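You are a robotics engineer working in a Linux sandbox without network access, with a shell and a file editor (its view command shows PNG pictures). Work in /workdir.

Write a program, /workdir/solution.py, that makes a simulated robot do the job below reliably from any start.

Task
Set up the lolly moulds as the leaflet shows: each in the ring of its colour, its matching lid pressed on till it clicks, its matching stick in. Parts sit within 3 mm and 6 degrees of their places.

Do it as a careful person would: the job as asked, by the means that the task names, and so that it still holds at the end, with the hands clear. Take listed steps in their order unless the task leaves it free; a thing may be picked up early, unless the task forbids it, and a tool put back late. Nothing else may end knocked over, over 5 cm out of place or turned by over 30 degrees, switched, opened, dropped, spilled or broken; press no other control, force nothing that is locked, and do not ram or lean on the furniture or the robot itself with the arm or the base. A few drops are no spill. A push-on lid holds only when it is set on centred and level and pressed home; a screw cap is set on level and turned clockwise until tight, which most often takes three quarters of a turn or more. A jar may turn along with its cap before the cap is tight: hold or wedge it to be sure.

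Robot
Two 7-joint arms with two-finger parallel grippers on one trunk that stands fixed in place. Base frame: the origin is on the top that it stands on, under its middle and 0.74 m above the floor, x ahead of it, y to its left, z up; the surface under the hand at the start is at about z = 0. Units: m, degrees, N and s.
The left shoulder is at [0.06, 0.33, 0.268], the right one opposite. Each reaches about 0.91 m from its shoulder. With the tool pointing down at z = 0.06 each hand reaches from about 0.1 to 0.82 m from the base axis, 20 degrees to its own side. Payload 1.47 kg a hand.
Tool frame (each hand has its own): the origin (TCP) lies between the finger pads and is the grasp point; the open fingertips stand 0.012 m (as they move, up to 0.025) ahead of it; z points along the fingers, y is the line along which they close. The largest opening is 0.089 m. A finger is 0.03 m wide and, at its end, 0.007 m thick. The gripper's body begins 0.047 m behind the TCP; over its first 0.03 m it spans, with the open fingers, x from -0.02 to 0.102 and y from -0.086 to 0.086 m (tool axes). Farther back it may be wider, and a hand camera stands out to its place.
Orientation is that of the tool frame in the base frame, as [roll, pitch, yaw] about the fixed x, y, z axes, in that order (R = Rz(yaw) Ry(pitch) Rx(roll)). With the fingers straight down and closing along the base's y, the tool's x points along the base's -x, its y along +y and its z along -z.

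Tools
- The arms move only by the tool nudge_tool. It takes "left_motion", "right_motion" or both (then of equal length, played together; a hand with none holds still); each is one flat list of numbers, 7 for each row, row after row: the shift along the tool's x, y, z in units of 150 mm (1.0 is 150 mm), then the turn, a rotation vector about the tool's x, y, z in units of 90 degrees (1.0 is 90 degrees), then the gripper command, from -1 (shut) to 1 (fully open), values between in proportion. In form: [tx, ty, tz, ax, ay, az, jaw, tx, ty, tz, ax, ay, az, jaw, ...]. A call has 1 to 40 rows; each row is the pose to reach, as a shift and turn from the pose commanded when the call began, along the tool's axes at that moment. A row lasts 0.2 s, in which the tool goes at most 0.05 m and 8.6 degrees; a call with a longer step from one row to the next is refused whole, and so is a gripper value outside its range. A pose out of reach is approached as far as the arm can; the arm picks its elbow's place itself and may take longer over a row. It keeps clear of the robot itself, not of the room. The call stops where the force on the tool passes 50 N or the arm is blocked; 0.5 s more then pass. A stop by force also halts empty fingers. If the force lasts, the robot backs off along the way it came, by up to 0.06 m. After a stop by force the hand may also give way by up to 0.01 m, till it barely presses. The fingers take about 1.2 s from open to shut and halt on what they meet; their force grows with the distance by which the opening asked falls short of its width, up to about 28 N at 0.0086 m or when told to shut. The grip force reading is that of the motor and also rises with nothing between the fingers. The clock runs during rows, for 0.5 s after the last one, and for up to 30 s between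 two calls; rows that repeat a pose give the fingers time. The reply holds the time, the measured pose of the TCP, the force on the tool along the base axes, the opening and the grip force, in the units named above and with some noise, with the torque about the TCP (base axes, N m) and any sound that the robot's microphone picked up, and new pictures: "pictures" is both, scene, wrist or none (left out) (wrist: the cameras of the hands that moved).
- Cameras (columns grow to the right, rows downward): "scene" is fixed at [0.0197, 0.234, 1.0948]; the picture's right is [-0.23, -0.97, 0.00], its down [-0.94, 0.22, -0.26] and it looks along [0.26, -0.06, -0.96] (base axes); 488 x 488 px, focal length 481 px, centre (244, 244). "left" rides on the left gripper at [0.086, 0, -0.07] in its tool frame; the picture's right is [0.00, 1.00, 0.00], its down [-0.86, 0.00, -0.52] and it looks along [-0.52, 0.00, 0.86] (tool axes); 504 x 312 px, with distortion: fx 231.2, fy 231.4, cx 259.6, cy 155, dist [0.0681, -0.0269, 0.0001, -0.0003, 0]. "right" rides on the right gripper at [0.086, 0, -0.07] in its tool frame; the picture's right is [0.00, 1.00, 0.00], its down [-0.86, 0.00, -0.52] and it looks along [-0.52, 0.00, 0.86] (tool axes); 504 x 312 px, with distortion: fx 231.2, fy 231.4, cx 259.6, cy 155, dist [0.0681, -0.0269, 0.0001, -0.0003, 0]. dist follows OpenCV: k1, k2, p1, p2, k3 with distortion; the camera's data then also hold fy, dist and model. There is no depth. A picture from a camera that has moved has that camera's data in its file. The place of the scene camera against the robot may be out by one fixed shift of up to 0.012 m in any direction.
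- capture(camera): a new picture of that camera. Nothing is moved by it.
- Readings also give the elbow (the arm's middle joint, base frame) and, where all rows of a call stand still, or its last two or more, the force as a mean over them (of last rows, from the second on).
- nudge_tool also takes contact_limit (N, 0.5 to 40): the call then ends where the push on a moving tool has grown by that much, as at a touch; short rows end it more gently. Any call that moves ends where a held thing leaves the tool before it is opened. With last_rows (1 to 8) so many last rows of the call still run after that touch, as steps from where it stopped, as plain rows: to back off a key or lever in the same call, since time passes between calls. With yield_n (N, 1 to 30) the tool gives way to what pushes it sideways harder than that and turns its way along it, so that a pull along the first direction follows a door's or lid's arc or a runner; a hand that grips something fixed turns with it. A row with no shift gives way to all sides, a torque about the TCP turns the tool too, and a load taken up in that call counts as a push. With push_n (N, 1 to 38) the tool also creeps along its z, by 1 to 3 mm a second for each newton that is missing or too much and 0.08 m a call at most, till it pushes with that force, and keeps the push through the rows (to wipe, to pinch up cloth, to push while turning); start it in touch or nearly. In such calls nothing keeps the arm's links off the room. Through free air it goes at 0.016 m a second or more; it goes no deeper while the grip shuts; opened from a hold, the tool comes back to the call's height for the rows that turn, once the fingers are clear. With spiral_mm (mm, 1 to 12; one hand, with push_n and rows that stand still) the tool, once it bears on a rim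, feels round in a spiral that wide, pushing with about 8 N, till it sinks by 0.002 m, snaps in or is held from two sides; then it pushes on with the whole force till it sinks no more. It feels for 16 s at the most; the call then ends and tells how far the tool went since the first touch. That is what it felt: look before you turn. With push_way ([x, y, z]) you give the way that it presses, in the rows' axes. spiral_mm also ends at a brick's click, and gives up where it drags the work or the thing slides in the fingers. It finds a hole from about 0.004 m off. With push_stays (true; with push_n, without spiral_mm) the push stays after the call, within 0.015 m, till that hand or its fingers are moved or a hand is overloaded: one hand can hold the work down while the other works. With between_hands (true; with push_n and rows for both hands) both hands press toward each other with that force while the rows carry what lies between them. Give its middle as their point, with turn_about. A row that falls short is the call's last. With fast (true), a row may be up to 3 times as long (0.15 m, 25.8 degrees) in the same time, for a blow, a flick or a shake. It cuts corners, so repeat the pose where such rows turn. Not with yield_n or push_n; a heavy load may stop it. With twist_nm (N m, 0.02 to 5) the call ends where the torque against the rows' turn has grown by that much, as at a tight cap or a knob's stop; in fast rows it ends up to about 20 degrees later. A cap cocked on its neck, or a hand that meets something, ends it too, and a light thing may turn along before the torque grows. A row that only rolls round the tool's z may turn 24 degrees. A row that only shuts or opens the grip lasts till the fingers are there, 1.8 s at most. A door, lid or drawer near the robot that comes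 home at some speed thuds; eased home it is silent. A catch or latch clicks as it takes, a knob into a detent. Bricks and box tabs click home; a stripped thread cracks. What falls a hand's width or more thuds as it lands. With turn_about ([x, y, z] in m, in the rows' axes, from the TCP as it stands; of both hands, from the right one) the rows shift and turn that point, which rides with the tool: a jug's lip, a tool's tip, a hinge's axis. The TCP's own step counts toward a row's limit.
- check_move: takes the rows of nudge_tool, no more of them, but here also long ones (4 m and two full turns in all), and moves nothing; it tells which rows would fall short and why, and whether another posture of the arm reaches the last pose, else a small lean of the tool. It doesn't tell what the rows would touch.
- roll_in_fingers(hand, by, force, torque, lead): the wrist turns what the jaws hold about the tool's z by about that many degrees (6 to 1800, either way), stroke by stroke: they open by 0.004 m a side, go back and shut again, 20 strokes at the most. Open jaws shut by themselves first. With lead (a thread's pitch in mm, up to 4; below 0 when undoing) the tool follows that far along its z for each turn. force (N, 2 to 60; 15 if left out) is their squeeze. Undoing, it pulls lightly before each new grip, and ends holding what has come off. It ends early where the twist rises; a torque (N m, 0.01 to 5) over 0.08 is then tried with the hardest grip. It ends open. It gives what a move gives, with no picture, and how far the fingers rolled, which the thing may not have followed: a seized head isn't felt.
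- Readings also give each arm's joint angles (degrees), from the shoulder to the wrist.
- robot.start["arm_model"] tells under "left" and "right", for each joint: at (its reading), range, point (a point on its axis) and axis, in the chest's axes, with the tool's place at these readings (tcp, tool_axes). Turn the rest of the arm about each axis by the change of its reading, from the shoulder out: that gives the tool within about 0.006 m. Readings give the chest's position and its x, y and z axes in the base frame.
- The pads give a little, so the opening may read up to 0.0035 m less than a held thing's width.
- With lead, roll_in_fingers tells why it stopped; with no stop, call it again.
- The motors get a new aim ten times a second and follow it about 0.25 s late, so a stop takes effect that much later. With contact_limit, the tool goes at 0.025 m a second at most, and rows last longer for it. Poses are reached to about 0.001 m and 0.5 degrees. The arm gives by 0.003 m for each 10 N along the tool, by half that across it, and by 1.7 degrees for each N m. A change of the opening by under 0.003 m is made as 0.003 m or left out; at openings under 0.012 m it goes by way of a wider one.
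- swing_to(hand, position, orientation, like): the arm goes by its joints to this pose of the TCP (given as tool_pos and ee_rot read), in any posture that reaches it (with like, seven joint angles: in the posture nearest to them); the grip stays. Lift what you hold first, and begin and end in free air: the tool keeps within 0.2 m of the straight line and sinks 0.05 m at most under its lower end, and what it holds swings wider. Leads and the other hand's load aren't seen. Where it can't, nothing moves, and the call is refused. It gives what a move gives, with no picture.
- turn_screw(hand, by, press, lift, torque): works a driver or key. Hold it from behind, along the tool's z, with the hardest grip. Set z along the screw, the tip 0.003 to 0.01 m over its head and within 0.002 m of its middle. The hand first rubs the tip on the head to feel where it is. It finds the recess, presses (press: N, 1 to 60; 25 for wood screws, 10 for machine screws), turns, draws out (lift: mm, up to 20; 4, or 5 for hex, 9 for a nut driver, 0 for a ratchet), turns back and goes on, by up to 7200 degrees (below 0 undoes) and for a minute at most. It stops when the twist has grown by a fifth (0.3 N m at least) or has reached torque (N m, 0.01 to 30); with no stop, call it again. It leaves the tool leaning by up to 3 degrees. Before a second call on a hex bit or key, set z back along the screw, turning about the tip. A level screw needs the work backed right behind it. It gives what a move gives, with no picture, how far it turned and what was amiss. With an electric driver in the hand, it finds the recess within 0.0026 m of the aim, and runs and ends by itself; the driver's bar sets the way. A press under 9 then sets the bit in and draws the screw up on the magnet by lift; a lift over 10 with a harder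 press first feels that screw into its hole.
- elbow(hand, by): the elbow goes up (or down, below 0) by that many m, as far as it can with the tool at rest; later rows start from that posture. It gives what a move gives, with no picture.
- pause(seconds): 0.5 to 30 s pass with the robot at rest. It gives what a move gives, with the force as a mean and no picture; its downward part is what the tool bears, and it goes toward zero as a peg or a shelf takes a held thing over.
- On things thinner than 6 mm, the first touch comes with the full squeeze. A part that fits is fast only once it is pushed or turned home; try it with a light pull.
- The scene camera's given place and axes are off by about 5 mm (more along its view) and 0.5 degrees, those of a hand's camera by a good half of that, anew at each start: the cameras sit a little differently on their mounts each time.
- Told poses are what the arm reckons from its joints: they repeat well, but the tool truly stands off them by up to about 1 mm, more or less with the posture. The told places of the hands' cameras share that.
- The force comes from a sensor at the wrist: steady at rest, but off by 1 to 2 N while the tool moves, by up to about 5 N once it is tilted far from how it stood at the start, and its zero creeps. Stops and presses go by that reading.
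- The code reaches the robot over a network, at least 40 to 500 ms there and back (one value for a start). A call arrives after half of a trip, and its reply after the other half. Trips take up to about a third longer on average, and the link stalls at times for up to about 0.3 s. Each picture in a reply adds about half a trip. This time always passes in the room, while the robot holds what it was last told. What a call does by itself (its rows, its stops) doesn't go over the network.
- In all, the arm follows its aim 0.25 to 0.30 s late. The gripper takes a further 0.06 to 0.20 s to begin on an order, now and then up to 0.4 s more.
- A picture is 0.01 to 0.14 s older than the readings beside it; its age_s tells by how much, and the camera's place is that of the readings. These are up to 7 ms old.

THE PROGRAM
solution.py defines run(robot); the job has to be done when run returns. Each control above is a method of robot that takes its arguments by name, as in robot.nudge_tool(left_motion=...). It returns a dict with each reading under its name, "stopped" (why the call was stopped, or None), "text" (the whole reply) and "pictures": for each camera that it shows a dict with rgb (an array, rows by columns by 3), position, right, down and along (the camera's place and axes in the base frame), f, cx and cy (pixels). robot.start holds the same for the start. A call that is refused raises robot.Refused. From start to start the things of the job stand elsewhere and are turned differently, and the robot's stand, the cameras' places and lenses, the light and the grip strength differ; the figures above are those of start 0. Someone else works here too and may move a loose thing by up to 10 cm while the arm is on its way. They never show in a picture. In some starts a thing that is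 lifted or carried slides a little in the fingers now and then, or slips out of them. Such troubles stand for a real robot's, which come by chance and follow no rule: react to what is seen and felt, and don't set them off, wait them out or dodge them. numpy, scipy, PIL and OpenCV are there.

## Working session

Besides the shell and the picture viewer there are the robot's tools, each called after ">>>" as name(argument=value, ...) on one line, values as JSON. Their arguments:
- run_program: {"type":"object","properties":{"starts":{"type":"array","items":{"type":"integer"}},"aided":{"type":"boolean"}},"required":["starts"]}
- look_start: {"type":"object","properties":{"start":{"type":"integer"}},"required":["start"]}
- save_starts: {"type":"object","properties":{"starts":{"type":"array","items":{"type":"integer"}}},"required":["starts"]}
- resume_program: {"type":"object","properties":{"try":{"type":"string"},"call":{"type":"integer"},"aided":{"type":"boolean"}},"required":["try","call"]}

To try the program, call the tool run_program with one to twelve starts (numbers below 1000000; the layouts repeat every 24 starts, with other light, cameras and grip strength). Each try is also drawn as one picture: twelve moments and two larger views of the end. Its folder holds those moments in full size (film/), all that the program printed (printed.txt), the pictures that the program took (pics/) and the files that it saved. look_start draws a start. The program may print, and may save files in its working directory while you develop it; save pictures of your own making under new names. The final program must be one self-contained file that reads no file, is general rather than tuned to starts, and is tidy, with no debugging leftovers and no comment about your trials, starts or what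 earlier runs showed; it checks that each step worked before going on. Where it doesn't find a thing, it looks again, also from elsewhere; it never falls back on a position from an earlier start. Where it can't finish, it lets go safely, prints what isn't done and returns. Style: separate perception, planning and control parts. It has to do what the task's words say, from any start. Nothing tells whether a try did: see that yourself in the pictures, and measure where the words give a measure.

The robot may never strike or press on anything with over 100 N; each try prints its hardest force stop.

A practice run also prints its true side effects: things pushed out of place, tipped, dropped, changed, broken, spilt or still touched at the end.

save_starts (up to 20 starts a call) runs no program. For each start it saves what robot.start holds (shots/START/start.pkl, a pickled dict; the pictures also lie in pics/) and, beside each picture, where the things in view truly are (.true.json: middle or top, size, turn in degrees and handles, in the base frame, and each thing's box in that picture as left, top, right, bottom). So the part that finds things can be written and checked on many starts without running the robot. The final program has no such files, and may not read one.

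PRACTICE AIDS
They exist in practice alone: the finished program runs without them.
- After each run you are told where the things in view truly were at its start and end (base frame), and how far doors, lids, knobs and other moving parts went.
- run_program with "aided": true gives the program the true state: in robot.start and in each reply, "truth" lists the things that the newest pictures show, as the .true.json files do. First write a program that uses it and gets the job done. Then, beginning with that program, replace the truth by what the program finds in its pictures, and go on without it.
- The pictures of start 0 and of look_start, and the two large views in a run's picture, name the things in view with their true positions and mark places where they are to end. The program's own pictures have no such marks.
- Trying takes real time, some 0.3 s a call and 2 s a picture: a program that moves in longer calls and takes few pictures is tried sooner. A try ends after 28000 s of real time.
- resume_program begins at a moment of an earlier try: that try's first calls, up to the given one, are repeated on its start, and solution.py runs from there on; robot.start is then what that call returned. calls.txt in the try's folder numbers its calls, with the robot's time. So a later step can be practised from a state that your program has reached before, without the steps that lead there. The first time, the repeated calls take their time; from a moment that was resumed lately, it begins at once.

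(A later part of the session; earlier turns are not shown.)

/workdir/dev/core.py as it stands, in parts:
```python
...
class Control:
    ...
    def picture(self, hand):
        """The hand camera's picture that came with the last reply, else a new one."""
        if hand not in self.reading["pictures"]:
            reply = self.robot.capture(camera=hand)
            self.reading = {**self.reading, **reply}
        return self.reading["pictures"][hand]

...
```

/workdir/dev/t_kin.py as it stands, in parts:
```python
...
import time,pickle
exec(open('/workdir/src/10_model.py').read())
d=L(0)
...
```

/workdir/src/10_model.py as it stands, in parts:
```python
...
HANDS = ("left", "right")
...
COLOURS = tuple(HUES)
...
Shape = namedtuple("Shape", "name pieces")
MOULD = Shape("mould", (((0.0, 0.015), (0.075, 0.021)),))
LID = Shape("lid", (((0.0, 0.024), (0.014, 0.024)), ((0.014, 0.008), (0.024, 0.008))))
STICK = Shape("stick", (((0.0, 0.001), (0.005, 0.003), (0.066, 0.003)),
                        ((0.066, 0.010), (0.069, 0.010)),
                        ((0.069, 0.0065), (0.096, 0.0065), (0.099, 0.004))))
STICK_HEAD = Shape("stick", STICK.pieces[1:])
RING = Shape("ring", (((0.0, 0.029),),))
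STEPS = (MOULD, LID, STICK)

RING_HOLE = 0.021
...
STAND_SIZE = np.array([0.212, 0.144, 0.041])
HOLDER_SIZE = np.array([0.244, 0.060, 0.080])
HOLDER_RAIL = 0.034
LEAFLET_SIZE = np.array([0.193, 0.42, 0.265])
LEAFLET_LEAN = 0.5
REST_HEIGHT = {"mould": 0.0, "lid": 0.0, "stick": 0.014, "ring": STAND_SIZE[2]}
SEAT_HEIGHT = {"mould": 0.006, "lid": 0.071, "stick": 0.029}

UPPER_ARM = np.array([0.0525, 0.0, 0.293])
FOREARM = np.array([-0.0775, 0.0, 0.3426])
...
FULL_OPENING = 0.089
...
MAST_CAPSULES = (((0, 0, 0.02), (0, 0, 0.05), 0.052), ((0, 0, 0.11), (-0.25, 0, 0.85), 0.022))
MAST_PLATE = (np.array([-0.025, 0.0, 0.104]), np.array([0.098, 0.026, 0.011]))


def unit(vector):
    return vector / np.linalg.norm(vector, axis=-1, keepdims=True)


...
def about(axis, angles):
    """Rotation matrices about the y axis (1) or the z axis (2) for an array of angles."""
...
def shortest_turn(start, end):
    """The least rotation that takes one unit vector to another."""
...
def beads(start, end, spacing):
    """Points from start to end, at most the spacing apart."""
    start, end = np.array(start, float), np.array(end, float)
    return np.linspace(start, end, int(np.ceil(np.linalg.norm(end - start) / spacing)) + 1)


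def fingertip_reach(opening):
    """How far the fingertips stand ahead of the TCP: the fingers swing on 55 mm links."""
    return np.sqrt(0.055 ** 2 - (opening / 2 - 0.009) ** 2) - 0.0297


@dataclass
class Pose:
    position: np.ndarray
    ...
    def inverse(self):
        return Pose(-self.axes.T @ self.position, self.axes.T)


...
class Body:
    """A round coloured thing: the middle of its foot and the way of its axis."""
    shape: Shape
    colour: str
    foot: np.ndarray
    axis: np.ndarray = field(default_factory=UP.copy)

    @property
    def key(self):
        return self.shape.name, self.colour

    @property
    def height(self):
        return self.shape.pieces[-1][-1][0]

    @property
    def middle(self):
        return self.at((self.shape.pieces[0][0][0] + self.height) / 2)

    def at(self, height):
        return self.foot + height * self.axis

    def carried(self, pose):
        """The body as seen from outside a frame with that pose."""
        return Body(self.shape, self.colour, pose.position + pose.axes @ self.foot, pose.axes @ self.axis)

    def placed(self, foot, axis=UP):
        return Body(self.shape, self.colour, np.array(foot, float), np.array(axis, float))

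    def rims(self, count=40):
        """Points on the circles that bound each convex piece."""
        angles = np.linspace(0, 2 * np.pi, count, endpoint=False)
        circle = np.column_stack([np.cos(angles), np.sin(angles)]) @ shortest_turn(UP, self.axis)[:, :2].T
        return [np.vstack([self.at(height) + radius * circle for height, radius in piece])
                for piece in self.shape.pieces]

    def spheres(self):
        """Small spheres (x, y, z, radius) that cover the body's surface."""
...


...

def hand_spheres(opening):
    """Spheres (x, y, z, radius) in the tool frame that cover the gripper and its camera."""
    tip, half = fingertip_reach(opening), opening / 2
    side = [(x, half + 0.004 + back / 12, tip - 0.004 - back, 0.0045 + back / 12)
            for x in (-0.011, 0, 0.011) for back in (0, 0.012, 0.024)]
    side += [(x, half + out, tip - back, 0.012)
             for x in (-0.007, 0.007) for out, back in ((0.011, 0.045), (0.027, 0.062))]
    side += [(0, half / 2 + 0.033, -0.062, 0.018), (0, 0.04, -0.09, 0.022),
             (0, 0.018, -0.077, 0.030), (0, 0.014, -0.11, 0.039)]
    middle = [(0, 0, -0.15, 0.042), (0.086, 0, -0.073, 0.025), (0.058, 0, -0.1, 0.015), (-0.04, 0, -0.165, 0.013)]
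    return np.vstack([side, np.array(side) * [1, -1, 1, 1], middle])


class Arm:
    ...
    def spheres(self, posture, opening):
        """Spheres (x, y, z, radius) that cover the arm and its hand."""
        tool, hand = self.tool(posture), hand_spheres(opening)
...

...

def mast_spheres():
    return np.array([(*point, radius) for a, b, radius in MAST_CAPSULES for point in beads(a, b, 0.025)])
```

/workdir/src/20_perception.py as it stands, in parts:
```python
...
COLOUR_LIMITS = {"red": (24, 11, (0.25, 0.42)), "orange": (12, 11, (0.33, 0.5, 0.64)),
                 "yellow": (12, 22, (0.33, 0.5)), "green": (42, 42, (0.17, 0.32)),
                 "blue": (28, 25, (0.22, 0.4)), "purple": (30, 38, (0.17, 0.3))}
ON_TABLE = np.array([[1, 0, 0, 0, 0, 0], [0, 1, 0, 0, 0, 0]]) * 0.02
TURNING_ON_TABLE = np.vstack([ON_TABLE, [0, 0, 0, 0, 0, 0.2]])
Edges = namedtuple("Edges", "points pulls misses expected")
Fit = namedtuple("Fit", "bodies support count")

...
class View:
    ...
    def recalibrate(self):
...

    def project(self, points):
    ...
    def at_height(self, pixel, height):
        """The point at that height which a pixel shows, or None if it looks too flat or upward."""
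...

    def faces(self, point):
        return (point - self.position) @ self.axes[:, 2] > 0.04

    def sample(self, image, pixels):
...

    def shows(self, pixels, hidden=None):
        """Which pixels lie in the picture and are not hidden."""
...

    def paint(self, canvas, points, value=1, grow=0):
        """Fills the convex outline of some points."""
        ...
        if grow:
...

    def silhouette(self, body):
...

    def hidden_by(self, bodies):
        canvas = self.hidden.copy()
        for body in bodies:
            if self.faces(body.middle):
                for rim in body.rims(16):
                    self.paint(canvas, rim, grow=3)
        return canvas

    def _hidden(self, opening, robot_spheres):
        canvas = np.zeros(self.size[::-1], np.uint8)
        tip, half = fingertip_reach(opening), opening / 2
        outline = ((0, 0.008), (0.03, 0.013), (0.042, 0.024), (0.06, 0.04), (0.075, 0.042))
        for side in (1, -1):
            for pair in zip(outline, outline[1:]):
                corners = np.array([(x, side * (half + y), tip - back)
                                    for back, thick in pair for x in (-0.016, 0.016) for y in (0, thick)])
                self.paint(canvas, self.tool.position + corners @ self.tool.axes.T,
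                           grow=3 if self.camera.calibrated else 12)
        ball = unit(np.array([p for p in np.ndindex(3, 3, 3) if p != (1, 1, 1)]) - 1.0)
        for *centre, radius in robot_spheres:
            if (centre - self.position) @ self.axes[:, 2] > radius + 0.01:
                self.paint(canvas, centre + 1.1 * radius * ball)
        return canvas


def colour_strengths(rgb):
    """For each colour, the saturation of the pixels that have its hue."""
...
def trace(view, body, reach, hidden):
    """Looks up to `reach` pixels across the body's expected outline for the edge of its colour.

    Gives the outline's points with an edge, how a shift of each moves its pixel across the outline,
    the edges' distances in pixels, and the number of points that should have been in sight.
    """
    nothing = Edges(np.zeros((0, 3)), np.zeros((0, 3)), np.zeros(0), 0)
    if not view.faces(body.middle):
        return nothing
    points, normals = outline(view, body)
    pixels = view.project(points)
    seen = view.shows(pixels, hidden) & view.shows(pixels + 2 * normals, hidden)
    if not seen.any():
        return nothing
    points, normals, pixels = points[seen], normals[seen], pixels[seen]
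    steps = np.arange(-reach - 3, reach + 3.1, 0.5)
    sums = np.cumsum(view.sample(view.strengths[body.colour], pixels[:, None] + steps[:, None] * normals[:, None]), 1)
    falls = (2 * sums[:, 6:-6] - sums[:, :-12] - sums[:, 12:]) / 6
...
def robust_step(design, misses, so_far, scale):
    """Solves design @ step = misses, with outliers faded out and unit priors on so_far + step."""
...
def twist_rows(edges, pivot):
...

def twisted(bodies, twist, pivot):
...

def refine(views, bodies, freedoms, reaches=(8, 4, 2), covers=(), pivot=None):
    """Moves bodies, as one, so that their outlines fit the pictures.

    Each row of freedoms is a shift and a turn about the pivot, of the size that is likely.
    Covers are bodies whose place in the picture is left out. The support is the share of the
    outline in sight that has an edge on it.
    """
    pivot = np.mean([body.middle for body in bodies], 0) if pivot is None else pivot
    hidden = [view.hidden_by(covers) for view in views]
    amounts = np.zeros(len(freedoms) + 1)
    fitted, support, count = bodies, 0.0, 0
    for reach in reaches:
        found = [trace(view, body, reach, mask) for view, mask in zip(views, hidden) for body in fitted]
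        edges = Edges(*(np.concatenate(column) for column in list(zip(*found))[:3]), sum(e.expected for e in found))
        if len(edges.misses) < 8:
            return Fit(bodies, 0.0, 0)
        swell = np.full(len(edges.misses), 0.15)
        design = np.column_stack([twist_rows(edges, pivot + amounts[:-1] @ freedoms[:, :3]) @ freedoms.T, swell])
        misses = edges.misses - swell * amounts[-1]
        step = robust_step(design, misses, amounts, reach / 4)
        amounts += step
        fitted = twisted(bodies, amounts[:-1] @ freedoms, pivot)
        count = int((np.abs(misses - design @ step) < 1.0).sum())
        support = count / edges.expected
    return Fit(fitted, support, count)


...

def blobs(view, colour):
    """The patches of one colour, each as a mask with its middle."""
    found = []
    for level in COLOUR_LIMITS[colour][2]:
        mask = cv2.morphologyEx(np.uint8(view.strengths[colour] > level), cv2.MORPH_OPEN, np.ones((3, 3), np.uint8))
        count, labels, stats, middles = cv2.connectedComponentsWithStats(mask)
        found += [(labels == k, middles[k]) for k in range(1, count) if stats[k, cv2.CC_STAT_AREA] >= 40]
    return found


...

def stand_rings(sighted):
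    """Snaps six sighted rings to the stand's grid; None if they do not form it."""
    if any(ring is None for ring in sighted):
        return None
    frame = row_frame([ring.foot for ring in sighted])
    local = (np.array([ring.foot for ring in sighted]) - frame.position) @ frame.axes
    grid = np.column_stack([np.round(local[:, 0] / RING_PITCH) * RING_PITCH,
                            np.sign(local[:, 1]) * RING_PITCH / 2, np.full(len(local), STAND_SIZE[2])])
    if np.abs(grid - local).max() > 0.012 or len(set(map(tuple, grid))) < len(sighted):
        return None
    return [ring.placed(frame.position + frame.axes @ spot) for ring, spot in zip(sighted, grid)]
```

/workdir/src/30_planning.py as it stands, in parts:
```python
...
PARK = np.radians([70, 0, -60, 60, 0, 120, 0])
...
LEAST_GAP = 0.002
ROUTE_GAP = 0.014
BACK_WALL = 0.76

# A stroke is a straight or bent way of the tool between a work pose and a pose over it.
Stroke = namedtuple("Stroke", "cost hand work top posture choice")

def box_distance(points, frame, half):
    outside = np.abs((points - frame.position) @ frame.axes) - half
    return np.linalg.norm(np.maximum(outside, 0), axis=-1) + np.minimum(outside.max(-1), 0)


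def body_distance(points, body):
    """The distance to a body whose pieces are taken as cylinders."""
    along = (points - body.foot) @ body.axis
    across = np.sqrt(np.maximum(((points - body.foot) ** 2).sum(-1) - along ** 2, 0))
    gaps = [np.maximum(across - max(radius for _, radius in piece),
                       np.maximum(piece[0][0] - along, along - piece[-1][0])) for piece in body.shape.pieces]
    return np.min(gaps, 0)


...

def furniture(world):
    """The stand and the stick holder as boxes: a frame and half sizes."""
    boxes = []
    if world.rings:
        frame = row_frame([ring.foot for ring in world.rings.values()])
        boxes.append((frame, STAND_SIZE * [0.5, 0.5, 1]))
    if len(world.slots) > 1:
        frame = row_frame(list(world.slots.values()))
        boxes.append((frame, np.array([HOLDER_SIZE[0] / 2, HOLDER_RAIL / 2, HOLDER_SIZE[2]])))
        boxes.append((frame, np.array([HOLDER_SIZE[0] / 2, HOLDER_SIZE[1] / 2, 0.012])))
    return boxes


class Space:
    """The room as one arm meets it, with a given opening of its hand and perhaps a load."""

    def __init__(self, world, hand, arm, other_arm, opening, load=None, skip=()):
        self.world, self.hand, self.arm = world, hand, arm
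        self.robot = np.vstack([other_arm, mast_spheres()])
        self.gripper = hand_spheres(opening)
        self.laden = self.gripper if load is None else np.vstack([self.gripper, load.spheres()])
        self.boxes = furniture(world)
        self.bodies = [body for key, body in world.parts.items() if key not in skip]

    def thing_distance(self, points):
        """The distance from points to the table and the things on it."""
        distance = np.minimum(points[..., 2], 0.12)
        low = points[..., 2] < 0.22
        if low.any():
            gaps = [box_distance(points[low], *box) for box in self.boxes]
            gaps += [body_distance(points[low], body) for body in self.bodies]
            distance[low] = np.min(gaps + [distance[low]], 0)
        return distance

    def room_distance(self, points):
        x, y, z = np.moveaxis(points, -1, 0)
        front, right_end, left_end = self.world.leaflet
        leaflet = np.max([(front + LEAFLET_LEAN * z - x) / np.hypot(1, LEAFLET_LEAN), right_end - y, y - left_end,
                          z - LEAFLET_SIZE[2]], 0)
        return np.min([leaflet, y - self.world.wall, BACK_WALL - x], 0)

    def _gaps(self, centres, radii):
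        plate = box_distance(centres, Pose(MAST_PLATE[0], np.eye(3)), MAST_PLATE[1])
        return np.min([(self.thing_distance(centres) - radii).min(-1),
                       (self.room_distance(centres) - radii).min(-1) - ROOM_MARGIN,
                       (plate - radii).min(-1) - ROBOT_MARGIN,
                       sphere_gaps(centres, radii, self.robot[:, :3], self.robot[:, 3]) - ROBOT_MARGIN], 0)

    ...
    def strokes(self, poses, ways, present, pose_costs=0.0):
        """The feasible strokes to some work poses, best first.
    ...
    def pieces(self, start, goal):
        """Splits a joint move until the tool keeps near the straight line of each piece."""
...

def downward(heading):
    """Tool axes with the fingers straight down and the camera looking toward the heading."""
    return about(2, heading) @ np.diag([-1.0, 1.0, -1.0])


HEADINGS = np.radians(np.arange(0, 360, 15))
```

View /workdir/dev/a.png

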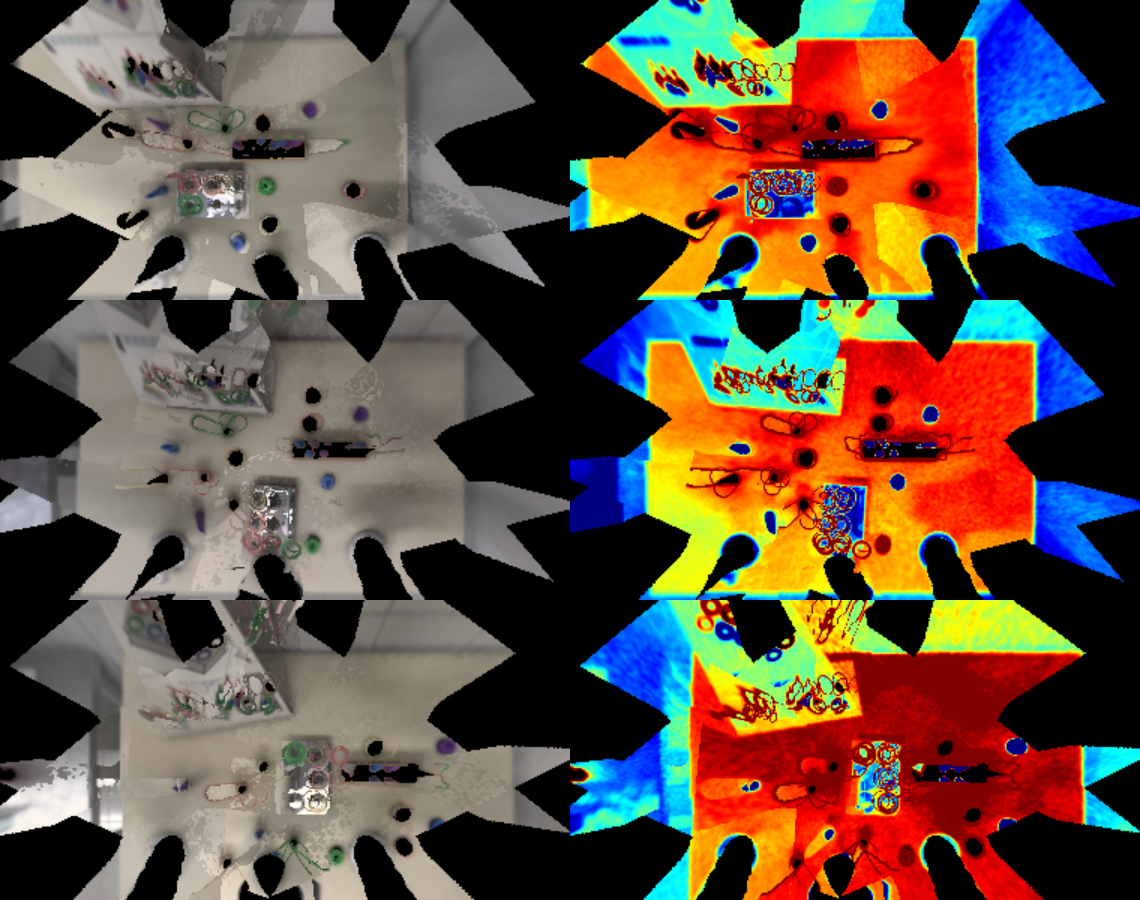

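```bash
cd /workdir; python3 - <<'EOF'
p='src/10_model.py'; s=open(p).read()
s=s.replace('''STICK_HEAD = Shape("stick", STICK.pieces[1:])
''','''MOULD_TOP = Shape("mould", (((0.035, 0.0178), (0.075, 0.021)),))
STICK_HEAD = Shape("stick", STICK.pieces[1:])
''')
s=s.replace('''STEPS = (MOULD, LID, STICK)
''','''WHOLE = {"mould": MOULD, "lid": LID, "stick": STICK}
SHOWN_AT_FIRST = {"ring": RING, "stick": STICK_HEAD, "mould": MOULD, "lid": LID}
SHOWN_SEATED = {"mould": MOULD_TOP, "lid": LID, "stick": STICK_HEAD}
SEATED_ON = {"mould": "ring", "lid": "mould", "stick": "lid"}
''')
s=s.replace("LEAFLET_SIZE = np.array([0.193, 0.42, 0.265])\n","LEAFLET_WIDTH = 0.42\nLEAFLET_HEIGHT = 0.265\n")
s=s.replace('''SEAT_HEIGHT = {"mould": 0.006, "lid": 0.071, "stick": 0.029}
''','''SEAT_HEIGHT = {"mould": 0.006, "lid": 0.071, "stick": 0.029}
MOUTH_HEIGHT = {"mould": 0.041, "lid": 0.081, "stick": 0.095}
''')
s=s.replace('''    @property
    def key(self):
        return self.shape.name, self.colour
''','''    @property
    def name(self):
        return self.shape.name

    @property
    def key(self):
        return self.name, self.colour
''')
s=s.replace('''    def rims(self, count=40):''','''    def shown_as(self, shape):
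        return Body(shape, self.colour, self.foot, self.axis)

    def rims(self, count=40):''')
a=s.index("@dataclass\nclass World"); b=s.index("def hand_spheres")
s=s[:a]+'''Box = namedtuple("Box", "frame half")


def box_distance(points, box):
    outside = np.abs((points - box.frame.position) @ box.frame.axes) - box.half
    return np.linalg.norm(np.maximum(outside, 0), axis=-1) + np.minimum(outside.max(-1), 0)


def row_frame(points):
    """The middle of some points on the table, and axes with x along their longest way."""
    points = np.array(points)[:, :2]
    way = np.linalg.svd(points - points.mean(0))[2][0]
    return Pose(np.append(points.mean(0), 0.0), about(2, np.arctan2(way[1], way[0])))


class World:
    """What is known of the room. Until they are measured, wall and leaflet are taken to be close."""

    def __init__(self):
        self.bodies = {}
        self.seated = set()
        self.slots = {}
        self.wall = -0.46
        self.leaflet = Pose(np.array([0.45, 0.0, 0.0]), np.eye(3))
        self.leaflet_width = 2.0

    def put(self, *bodies):
        self.bodies.update((body.key, body) for body in bodies)

    def rings(self):
        return [body for body in self.bodies.values() if body.shape is RING]

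    def stand(self):
        """The rings and all that sits in them."""
        return self.rings() + [self.bodies[key] for key in self.seated]

    def loose(self):
        return [body for key, body in self.bodies.items() if body.shape is not RING and key not in self.seated]

    def missing(self):
        return [(name, colour) for name in SHOWN_AT_FIRST for colour in COLOURS if (name, colour) not in self.bodies]

    def seat(self, part):
        """The part where it belongs: in its ring, or on the part of the step before."""
        base = self.bodies[SEATED_ON[part.name], part.colour]
        return part.placed(np.append(base.foot[:2], SEAT_HEIGHT[part.name]))

    def furniture(self):
        """The stand and the stick holder, as boxes that are mirrored in the table."""
        boxes = []
        if self.rings():
            boxes.append(Box(row_frame([ring.foot for ring in self.rings()]), STAND_SIZE * [0.5, 0.5, 1]))
        if len(self.slots) > 1:
            frame = row_frame(list(self.slots.values()))
            boxes.append(Box(frame, np.array([HOLDER_SIZE[0] / 2, HOLDER_RAIL / 2, HOLDER_SIZE[2]])))
            boxes.append(Box(frame, np.array([HOLDER_SIZE[0] / 2, HOLDER_SIZE[1] / 2, 0.012])))
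        return boxes

    def leaflet_distance(self, points):
        x, y, z = np.moveaxis((points - self.leaflet.position) @ self.leaflet.axes, -1, 0)
        return np.max([(LEAFLET_LEAN * z - x) / np.hypot(1, LEAFLET_LEAN), np.abs(y) - self.leaflet_width / 2,
                       z - LEAFLET_HEIGHT], 0)


'''+s[b:]
s=s.replace("MAST_PLATE = (np.array([-0.025, 0.0, 0.104]), np.array([0.098, 0.026, 0.011]))\n","")
s=s.replace('''def mast_spheres():
    return np.array([(*point, radius) for a, b, radius in MAST_CAPSULES for point in beads(a, b, 0.025)])
''','''MAST = np.array([(*point, radius) for a, b, radius in MAST_CAPSULES for point in beads(a, b, 0.025)])
MAST_PLATE = Box(Pose(np.array([-0.025, 0.0, 0.104]), np.eye(3)), np.array([0.098, 0.026, 0.011]))
''')
open(p,'w').write(s)

p='src/20_perception.py'; s=open(p).read()
a=s.index("    def hidden_by"); b=s.index("    def _hidden")
s=s[:a]+'''    def hidden_by(self, bodies):
        canvas = self.hidden.copy()
        for body in bodies:
            if self.faces(body.middle):
                for rim in body.rims(16):
                    self.paint(canvas, rim, grow=3)
        return canvas

    def hidden_for(self, body, world):
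        """Where the body's outline cannot show: behind nearer things, or against its own colour."""
        ray = body.middle - self.position
        covers = []
        for other in world.bodies.values():
            to_other = other.middle - self.position
            in_line = np.linalg.norm(np.cross(to_other, unit(ray))) < 0.12
            if in_line and other.key != body.key and (other.colour == body.colour or to_other @ to_other < ray @ ray):
                covers.append(other)
        canvas = self.hidden_by(covers)
        for box in world.furniture():
            if (body.middle[2] < box.half[2] - 0.005
                    and box_distance(beads(body.middle, self.position, 0.02), box).min() < 0.025):
                corners = np.array([(x, y, z) for x in (-1, 1) for y in (-1, 1) for z in (0, 1)]) * box.half
                self.paint(canvas, box.frame.position + corners @ box.frame.axes.T, grow=2)
        return canvas

'''+s[b:]
s=s.replace('''    def faces(self, point):
        return (point - self.position) @ self.axes[:, 2] > 0.04
''','''    def faces(self, points):
        return (points - self.position) @ self.axes[:, 2] > 0.04

    def frames(self, body):
        """Whether some of the body may be in the picture."""
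        return self.faces(body.middle) and (np.abs(self.project(body.middle) - self.centre) < self.centre + 25).all()
''')
s=s.replace('''    if not view.faces(body.middle):
        return nothing
''','')
a=s.index("def refine("); b=s.index("def blobs")
s=s[:a]+'''def sight_lines(views, bodies, world):
    """For each picture that may show one of the bodies: the view, the body's index and what hides it."""
    return [(view, index, view.hidden_for(body, world))
            for view in views for index, body in enumerate(bodies) if view.frames(body)]


def trace_all(lines, bodies, reach):
    found = [NO_EDGES] + [trace(view, bodies[index], reach, hidden) for view, index, hidden in lines]
    return Edges(*(np.concatenate(column) for column in list(zip(*found))[:3]), sum(e.expected for e in found))


def refine(views, bodies, freedoms, world, reaches=(14, 7, 3, 2), pivot=None):
    """Moves bodies, as one, so that their outlines fit the pictures.

    Each row of freedoms is a shift and a turn about the pivot, of the size that is likely.
    The support is the share of the outline in sight that has an edge on it.
    """
    pivot = np.mean([body.middle for body in bodies], 0) if pivot is None else pivot
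    lines = sight_lines(views, bodies, world)
    amounts = np.zeros(len(freedoms) + 1)
    fitted, support, count = bodies, 0.0, 0
    for reach in reaches:
        edges = trace_all(lines, fitted, reach)
        if len(edges.misses) < 8:
            return Fit(bodies, 0.0, 0)
        swell = np.full(len(edges.misses), 0.15)
        design = np.column_stack([twist_rows(edges, pivot + amounts[:-1] @ freedoms[:, :3]) @ freedoms.T, swell])
        misses = edges.misses - swell * amounts[-1]
        step = robust_step(design, misses, amounts, reach / 4)
        amounts += step
        fitted = twisted(bodies, amounts[:-1] @ freedoms, pivot)
        count = int((np.abs(misses - design @ step) < 1.0).sum())
        support = count / edges.expected
    return Fit(fitted, support, count)


def calibrate(camera, views, world):
    """Finds how the camera sits on its mount, and where things stand, from pictures at several turns of the hand."""
    spread = np.array([0.004] * 3 + [0.008] * 3)
    groups = [world.stand()] + [[part] for part in world.loose()]
    lines = [[sight_lines([view], group, world) for view in views] for group in groups]
    for reach in (10, 5, 3, 2):
        design, misses = [], []
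        pivots = [np.mean([body.middle for body in group], 0) for group in groups]
        for index, group in enumerate(groups):
            for view, seen in zip(views, lines[index]):
                edges = trace_all(seen, group, reach)
                rows = np.zeros((len(edges.misses), 7 + 3 * len(groups)))
                mount = twist_rows(edges, view.position).reshape(-1, 3) @ view.told_axes
                rows[:, :6], rows[:, 6] = -spread * mount.reshape(-1, 6), 0.3
                rows[:, 7 + 3 * index:10 + 3 * index] = twist_rows(edges, pivots[index]) @ TURNING_ON_TABLE.T
                design.append(rows)
                misses.append(edges.misses)
        design, misses = np.vstack(design), np.concatenate(misses)
        so_far = np.zeros(design.shape[1])
        so_far[:6] = np.append(camera.shift, camera.twist) / spread
        step = robust_step(design, misses, so_far, reach / 4)
        camera.shift, camera.twist = np.split((so_far + step)[:6] * spread, 2)
        groups = [twisted(group, amounts @ TURNING_ON_TABLE, pivot)
                  for group, amounts, pivot in zip(groups, step[7:].reshape(-1, 3), pivots)]
        for view in views:
            view.recalibrate()
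    world.put(*(body for group in groups for body in group))
    camera.calibrated = (np.abs(misses - design @ step) < 0.7).sum() > 300
    log('calib', camera.calibrated, len(misses), (np.abs(misses - design @ step) < 0.7).mean().round(2), (camera.shift * 1000).round(1), np.degrees(camera.twist).round(2), 'swell', round(step[6] * 0.3, 2))  # DEV


'''+s[b:]
s=s.replace('''    nothing = Edges(np.zeros((0, 3)), np.zeros((0, 3)), np.zeros(0), 0)
''','').replace("return nothing","return NO_EDGES")
s=s.replace('''Fit = namedtuple(''','''NO_EDGES = Edges(np.zeros((0, 3)), np.zeros((0, 3)), np.zeros(0), 0)
Fit = namedtuple(''')
a=s.index("def blobs"); b=s.index("def stand_rings")
s=s[:a]+'''def blobs(view, colour, hidden):
    """The patches of one colour, each as a mask with its middle."""
    found = []
    for level in COLOUR_LIMITS[colour][2]:
        mask = np.uint8((view.strengths[colour] > level) & (hidden == 0))
        mask = cv2.morphologyEx(mask, cv2.MORPH_OPEN, np.ones((3, 3), np.uint8))
        count, labels, stats, middles = cv2.connectedComponentsWithStats(mask)
        found += [(labels == k, middles[k]) for k in range(1, count) if stats[k, cv2.CC_STAT_AREA] >= 40]
    return found


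def match_blob(view, blob, middle, body, hidden):
    """Slides a body over the table until its silhouette lies on a patch; gives it with their overlap."""
    height = body.middle[2]
    target = view.at_height(middle, height)
    if target is None:
        return body, 0.0
    body = body.placed(body.foot + target - body.middle, body.axis)
    sight = hidden == 0
    for _ in range(3):
        moments = cv2.moments(view.silhouette(body) & sight, True)
        if not 0.4 < blob.sum() / (moments["m00"] + 1) < 2.0:
            return body, 0.0
        now = view.at_height(np.array([moments["m10"], moments["m01"]]) / moments["m00"], height)
        if now is None:
            return body, 0.0
        body = body.placed(body.foot + target - now, body.axis)
    shown = (view.silhouette(body) > 0) & sight
    in_sight = view.shows(view.project(np.vstack(body.rims(12))), hidden).mean()
    return body, (shown & blob).sum() / (shown | blob).sum() * min(1.0, 0.4 + 0.75 * in_sight)


def resting(name, colour):
    """The thing as it stands before the job, somewhere on the table, as far as it can be seen."""
    return Body(SHOWN_AT_FIRST[name], colour, REST_HEIGHT[name] * UP)


def colour_share(view, body, world):
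    """The share of the body's silhouette that has its colour, or None if it is mostly out of sight."""
    if not view.frames(body):
        return None
    hidden = view.hidden_for(body, world)
    if view.shows(view.project(np.vstack(body.rims(12))), hidden).mean() < 0.7:
        return None
    shown = (view.silhouette(body) > 0) & (hidden == 0)
    return (view.strengths[body.colour][shown] > COLOUR_LIMITS[body.colour][2][0]).mean() if shown.sum() > 60 else None


def on_table(view, body, world):
    """Whether something seen there can be a thing on the table, rather than a drawing in the leaflet."""
    x, y, _ = body.middle
    return -0.1 < x < 0.78 and abs(y) < 0.9 and world.leaflet_distance(beads(view.position, body.middle, 0.01)).min() > 0


def find(views, models, world):
    """Where one of the models (poses of one thing) is borne out best by all the pictures, or None."""
    colour, sightings = models[0].colour, []
    for index, view in enumerate(views):
        hidden = view.hidden_by([body for body in world.bodies.values() if body.colour == colour])
        for blob, middle in blobs(view, colour, hidden):
            for model in models:
                body, overlap = match_blob(view, blob, middle, model, hidden)
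                if overlap > 0.55 and on_table(view, body, world):
                    sightings.append((overlap, index, body))
    best, most = None, 0.2
    for own, _, body in sightings:
        evidence = 0.01 * own
        for index, view in enumerate(views):
            overlaps = [overlap for overlap, where, other in sightings if where == index
                        and np.linalg.norm(other.middle - body.middle) < 0.015 and other.axis @ body.axis > 0.9]
            if overlaps:
                evidence += max(overlaps) - 0.55
            else:
                share = colour_share(view, body, world)
                evidence -= 0.12 if share is not None and share < 0.3 else 0.0
        if evidence > most:
            best, most = body, evidence
    return best


'''+s[b:]
s+='''

def take_stock(views, world):
    """Looks in the pictures for all that is missing."""
    if not world.rings():
        world.put(*stand_rings([find(views, [resting("ring", colour)], world) for colour in COLOURS]) or ())
    for name, colour in world.missing():
        body = find(views, [resting(name, colour)], world) if name != "ring" else None
        if body is not None:
            world.put(body)
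            log('found', name, colour, (body.foot * 1000).round(), len(views))  # DEV
    world.slots.update((body.colour, body.foot) for body in world.loose() if body.shape is STICK_HEAD)


def review(view, world, held):
    """Forgets the loose parts that the picture shows to have gone from their places."""
    for part in world.loose():
        share = colour_share(view, part, world) if part.key != held else None
        if share is not None and share < 0.35:
            log('gone', part.key, (part.foot * 1000).round(), round(share, 2))  # DEV
            del world.bodies[part.key]


def table_map(views):
    """Which cells of a grid on the table's plane show bare table in some picture. The table is warmer than the rest."""
    grid = np.stack(np.meshgrid(MAP_X, MAP_Y, 0.0, indexing="ij"), -1)[:, :, 0]
    bare = np.zeros(grid.shape[:2], bool)
    for camera in {view.camera for view in views}:
        warmth = np.full(grid.shape[:2], -1.0)
        for view in (view for view in views if view.camera is camera):
            pixels = view.project(grid)
            rgb = view.sample(cv2.GaussianBlur(view.rgb, (0, 0), 1.5), pixels)
            seen = (rgb[..., 0] + rgb[..., 1] - 2 * rgb[..., 2]) / (rgb.sum(-1) + 1)
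            warmth = np.maximum(warmth, np.where(view.shows(pixels) & view.faces(grid) & (seen < 0.2), seen, -1))
        middle = warmth[np.ix_((MAP_X > 0.1) & (MAP_X < 0.45), np.abs(MAP_Y) < 0.42)]
        bare |= warmth > np.median(middle[middle > -1]) - 0.035
    return bare


def measure_room(views, world):
    """Places the wall at the table's right edge, and the leaflet where it covers the table."""
    bare = table_map(views)
    table = bare[(MAP_X > 0.1) & (MAP_X < 0.7)].sum(0) > 15
    world.wall = MAP_Y[~table & (MAP_Y < -0.3)].max(initial=MAP_Y[0])
    along = np.linspace(-1, 1, 21) * (LEAFLET_WIDTH / 2 - 0.005)
    inside = [(depth, y) for depth in (0.005, 0.015, 0.06) for y in along]
    outside = [(depth, y) for depth in (-0.005, -0.015) for y in along]
    outside += [(depth, side * (LEAFLET_WIDTH / 2 + 0.012)) for depth in (0.0, 0.01, 0.02) for side in (1, -1)]
    best = 0.6
    for yaw in np.radians(np.arange(-24, 25, 2)):
        kernel = np.zeros((121, 121), np.float32)
        for points, sign in ((outside, 1), (inside, -1)):
            cells = np.round(np.array(points) @ about(2, yaw)[:2, :2].T / MAP_CELL).astype(int) + 60
            np.add.at(kernel, tuple(cells.T), sign / len(points))
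        scores = cv2.filter2D(bare.astype(np.float32), -1, kernel) * ((MAP_X > 0.35) & (MAP_X < 0.68))[:, None]
        row, column = np.unravel_index(scores.argmax(), scores.shape)
        if scores.max() > best:
            best = scores.max()
            world.leaflet = Pose(np.array([MAP_X[row], MAP_Y[column], 0.0]), about(2, yaw))
            world.leaflet_width = LEAFLET_WIDTH + 0.02
    log('room', round(world.wall, 3), world.leaflet.position.round(3), round(np.degrees(np.arcsin(world.leaflet.axes[1, 0]))), round(float(best), 2))  # DEV
'''
s=s.replace('''ON_TABLE = ''','''MAP_CELL = 0.005
MAP_X, MAP_Y = np.arange(0.0, 0.85, MAP_CELL), np.arange(-0.9, 0.9, MAP_CELL)
ON_TABLE = ''',1)
open(p,'w').write(s)

p='src/30_planning.py'; s=open(p).read()
a=s.index("def box_distance"); b=s.index("def body_distance"); s=s[:a]+s[b:]
a=s.index("def furniture"); b=s.index("class Space"); s=s[:a]+s[b:]
s=s.replace("mast_spheres()","MAST").replace("furniture(world)","world.furniture()")
s=s.replace("[body for key, body in world.parts.items() if key not in skip]","[body for key, body in world.bodies.items() if key not in skip and body.shape is not RING]")
s=s.replace("box_distance(points[low], *box)","box_distance(points[low], box)")
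s=s.replace("box_distance(centres, Pose(MAST_PLATE[0], np.eye(3)), MAST_PLATE[1])","box_distance(centres, MAST_PLATE)")
a=s.index("        x, y, z = np.moveaxis(points, -1, 0)\n        front"); b=s.index("    def _gaps")
s=s[:a]+"        return np.minimum(self.world.leaflet_distance(points), points[..., 1] - self.world.wall)\n\n"+s[b:]
s=s.replace("BACK_WALL = 0.76\n","")
a=s.index("def downward")
s=s[:a]+'''def downward(heading):
    """Tool axes with the fingers straight down and the camera on the side away from the heading."""
    return about(2, heading) @ np.diag([-1.0, 1.0, -1.0])


def grasp_pose(part, grasp, heading):
    """The tool's pose for a grasp, turned by the heading about the part's axis."""
    axes = shortest_turn(UP, part.axis) @ downward(heading) @ about(1, grasp.tilt)
    contact = np.array([-0.008 * np.sign(grasp.tilt), 0, fingertip_reach(grasp.width)])
    return Pose(part.at(grasp.tip) - axes @ contact, axes)


def aligned(axes, load, target):
    """The tool's pose, with axes near the given ones, that brings its load to the target."""
    axes = shortest_turn(axes @ load.axis, target.axis) @ axes
    return Pose(target.foot - axes @ load.foot, axes)


class Planner:
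    """Chooses hands, grasps and strokes. It counts on the idle arm being parked."""

    def __init__(self, world, arms, posture_of):
        self.world, self.arms, self.posture_of = world, arms, posture_of

    def space(self, hand, opening, skip=()):
        idle = self.arms[other(hand)].spheres(PARK, FULL_OPENING)
        return Space(self.world, hand, self.arms[hand], idle, opening, skip=skip)

    def picks(self, hand, part, grasp):
        poses = [grasp_pose(part, grasp, heading) for heading in HEADINGS]
        ways = np.tile(LIFT[part.name] * UP, (len(poses), 1, 1))
        return self.space(hand, grasp.width + PLAY, {part.key}).strokes(poses, ways, self.posture_of(hand))

    def placings(self, hand, load, grasp, target):
        """Strokes that set the load down. At their top the hand stands back, so that the camera sees past the load."""
        level = aligned(downward(0.0), load, target).axes
        poses = [aligned(about(2, heading) @ level, load, target) for heading in HEADINGS]
        rise, back = HOVER[load.name]
        ways = [[approach_height(target) * UP, rise * UP + back * unit(pose.axes[:, 1] @ np.cross(UP, np.eye(3)))]
                for pose in poses]
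        skip = {load.key, (SEATED_ON[load.name], load.colour)}
        return self.space(hand, grasp.width + PLAY, skip).strokes(poses, ways, self.posture_of(hand))

    def direct(self, part, active=None):
        """The best plan to pick a part and seat it with one hand, or None."""
        seat = self.world.seat(part)
        for grasp in (grasp for grasp in GRASPS[part.name] if grasp.seats):
            plans = []
            for hand in HANDS:
                picks = self.picks(hand, part, grasp)
                placings = picks and self.placings(hand, part.carried(picks[0].work.inverse()), grasp, seat)
                if placings:
                    plans.append(Plan(picks[0].cost + placings[0].cost + 0.8 * (hand != active), hand, grasp))
            if plans:
                return min(plans)
        return None

    def stopover(self, hand, load, grasp):
        """A free place where this hand can stand its load, and from where it can be seated; or None."""
        if load.name == "stick":
            return None
        space = self.space(hand, 0.0, {load.key})
        spots = np.array([(x, y, 0.0) for x in np.arange(0.2, 0.53, 0.03) for y in np.arange(-0.45, 0.46, 0.03)])
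        things = [box_distance(spots, box) for box in space.boxes] + [space.room_distance(spots)]
        room = np.min(things + [np.linalg.norm((spots - body.middle)[:, :2], axis=1) - 0.024 for body in space.bodies], 0)
        scores = np.minimum(room, 0.08) - 0.1 * np.linalg.norm(spots - [0.35, 0, 0], axis=1)
        for _ in range(12):
            best = np.argmax(np.where(room > 0.042, scores, -np.inf))
            target = load.placed(spots[best])
            if room[best] > 0.042 and self.placings(hand, load, grasp, target) and self.direct(target):
                return target
            room[np.linalg.norm(spots - spots[best], axis=1) < 0.07] = 0
        return None

    def choose(self, part, active):
        """A plan that seats the part, or else brings it to a stopover; None if there is neither."""
        plan = self.direct(part, active)
        if plan is not None:
            return plan
        for grasp in GRASPS[part.name]:
            plans = sorted(Plan(picks[0].cost, hand, grasp) for hand in HANDS if (picks := self.picks(hand, part, grasp)))
            load = part.carried(grasp_pose(part, grasp, 0.0).inverse())
            for plan in plans:
                if self.stopover(plan.hand, load, grasp) is not None:
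                    return plan
        return None


def approach_height(target):
    """How far over the target a load still hangs free of its seat."""
    return (MOUTH_HEIGHT[target.name] - target.foot[2] if target.foot[2] > 0 else 0.004) + 0.008
'''
s=s.replace('''# A stroke is''','''HEADINGS = np.radians(np.arange(0, 360, 15))
PLAY = 0.018
LIFT = {"mould": 0.11, "lid": 0.10, "stick": 0.115}
HOVER = {"mould": (0.10, 0.0), "lid": (0.06, 0.03), "stick": (0.11, 0.015)}

# A grasp: how high on the part's axis the fingertips end, how wide the part is there, how far the
# tool is tilted against the axis, and whether the part can be seated when held so.
Grasp = namedtuple("Grasp", "tip width tilt seats")
TILTS = np.radians([20, -20, 35, -35])
GRASPS = {"mould": [Grasp(0.056, 0.042, 0.0, True)] + [Grasp(0.056, 0.042, tilt, False) for tilt in TILTS],
          "lid": [Grasp(0.0147, 0.016, 0.0, True)] + [Grasp(0.0075, 0.048, tilt, False) for tilt in (0.0, *TILTS)],
          "stick": [Grasp(0.072, 0.013, 0.0, True)] + [Grasp(0.077, 0.013, tilt, True) for tilt in TILTS]}
Plan = namedtuple("Plan", "cost hand grasp")

# A stroke is''').replace("ROUTE_GAP = 0.014\n\nHEAD","ROUTE_GAP = 0.014\nHEAD")
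open(p,'w').write(s)
p='src/10_model.py'; s=open(p).read()
s=s.replace('''def unit(vector):''','''def log(*words):  # DEV
    pass  # DEV
def other(hand):
    return HANDS[1 - HANDS.index(hand)]


def unit(vector):''')
open(p,'w').write(s)
EOF
python3 - <<'EOF'
import sys; sys.path.insert(0,'/workdir/dev')
import numpy as np
UP=np.array([0,0,1.])
y=np.array([0,1.,0]); print(y@np.cross(UP,np.eye(3)))  # tool x=-X, so back (=-x_tool) should be +X
EOF
```

```text
[-1.  0.  0.]
```

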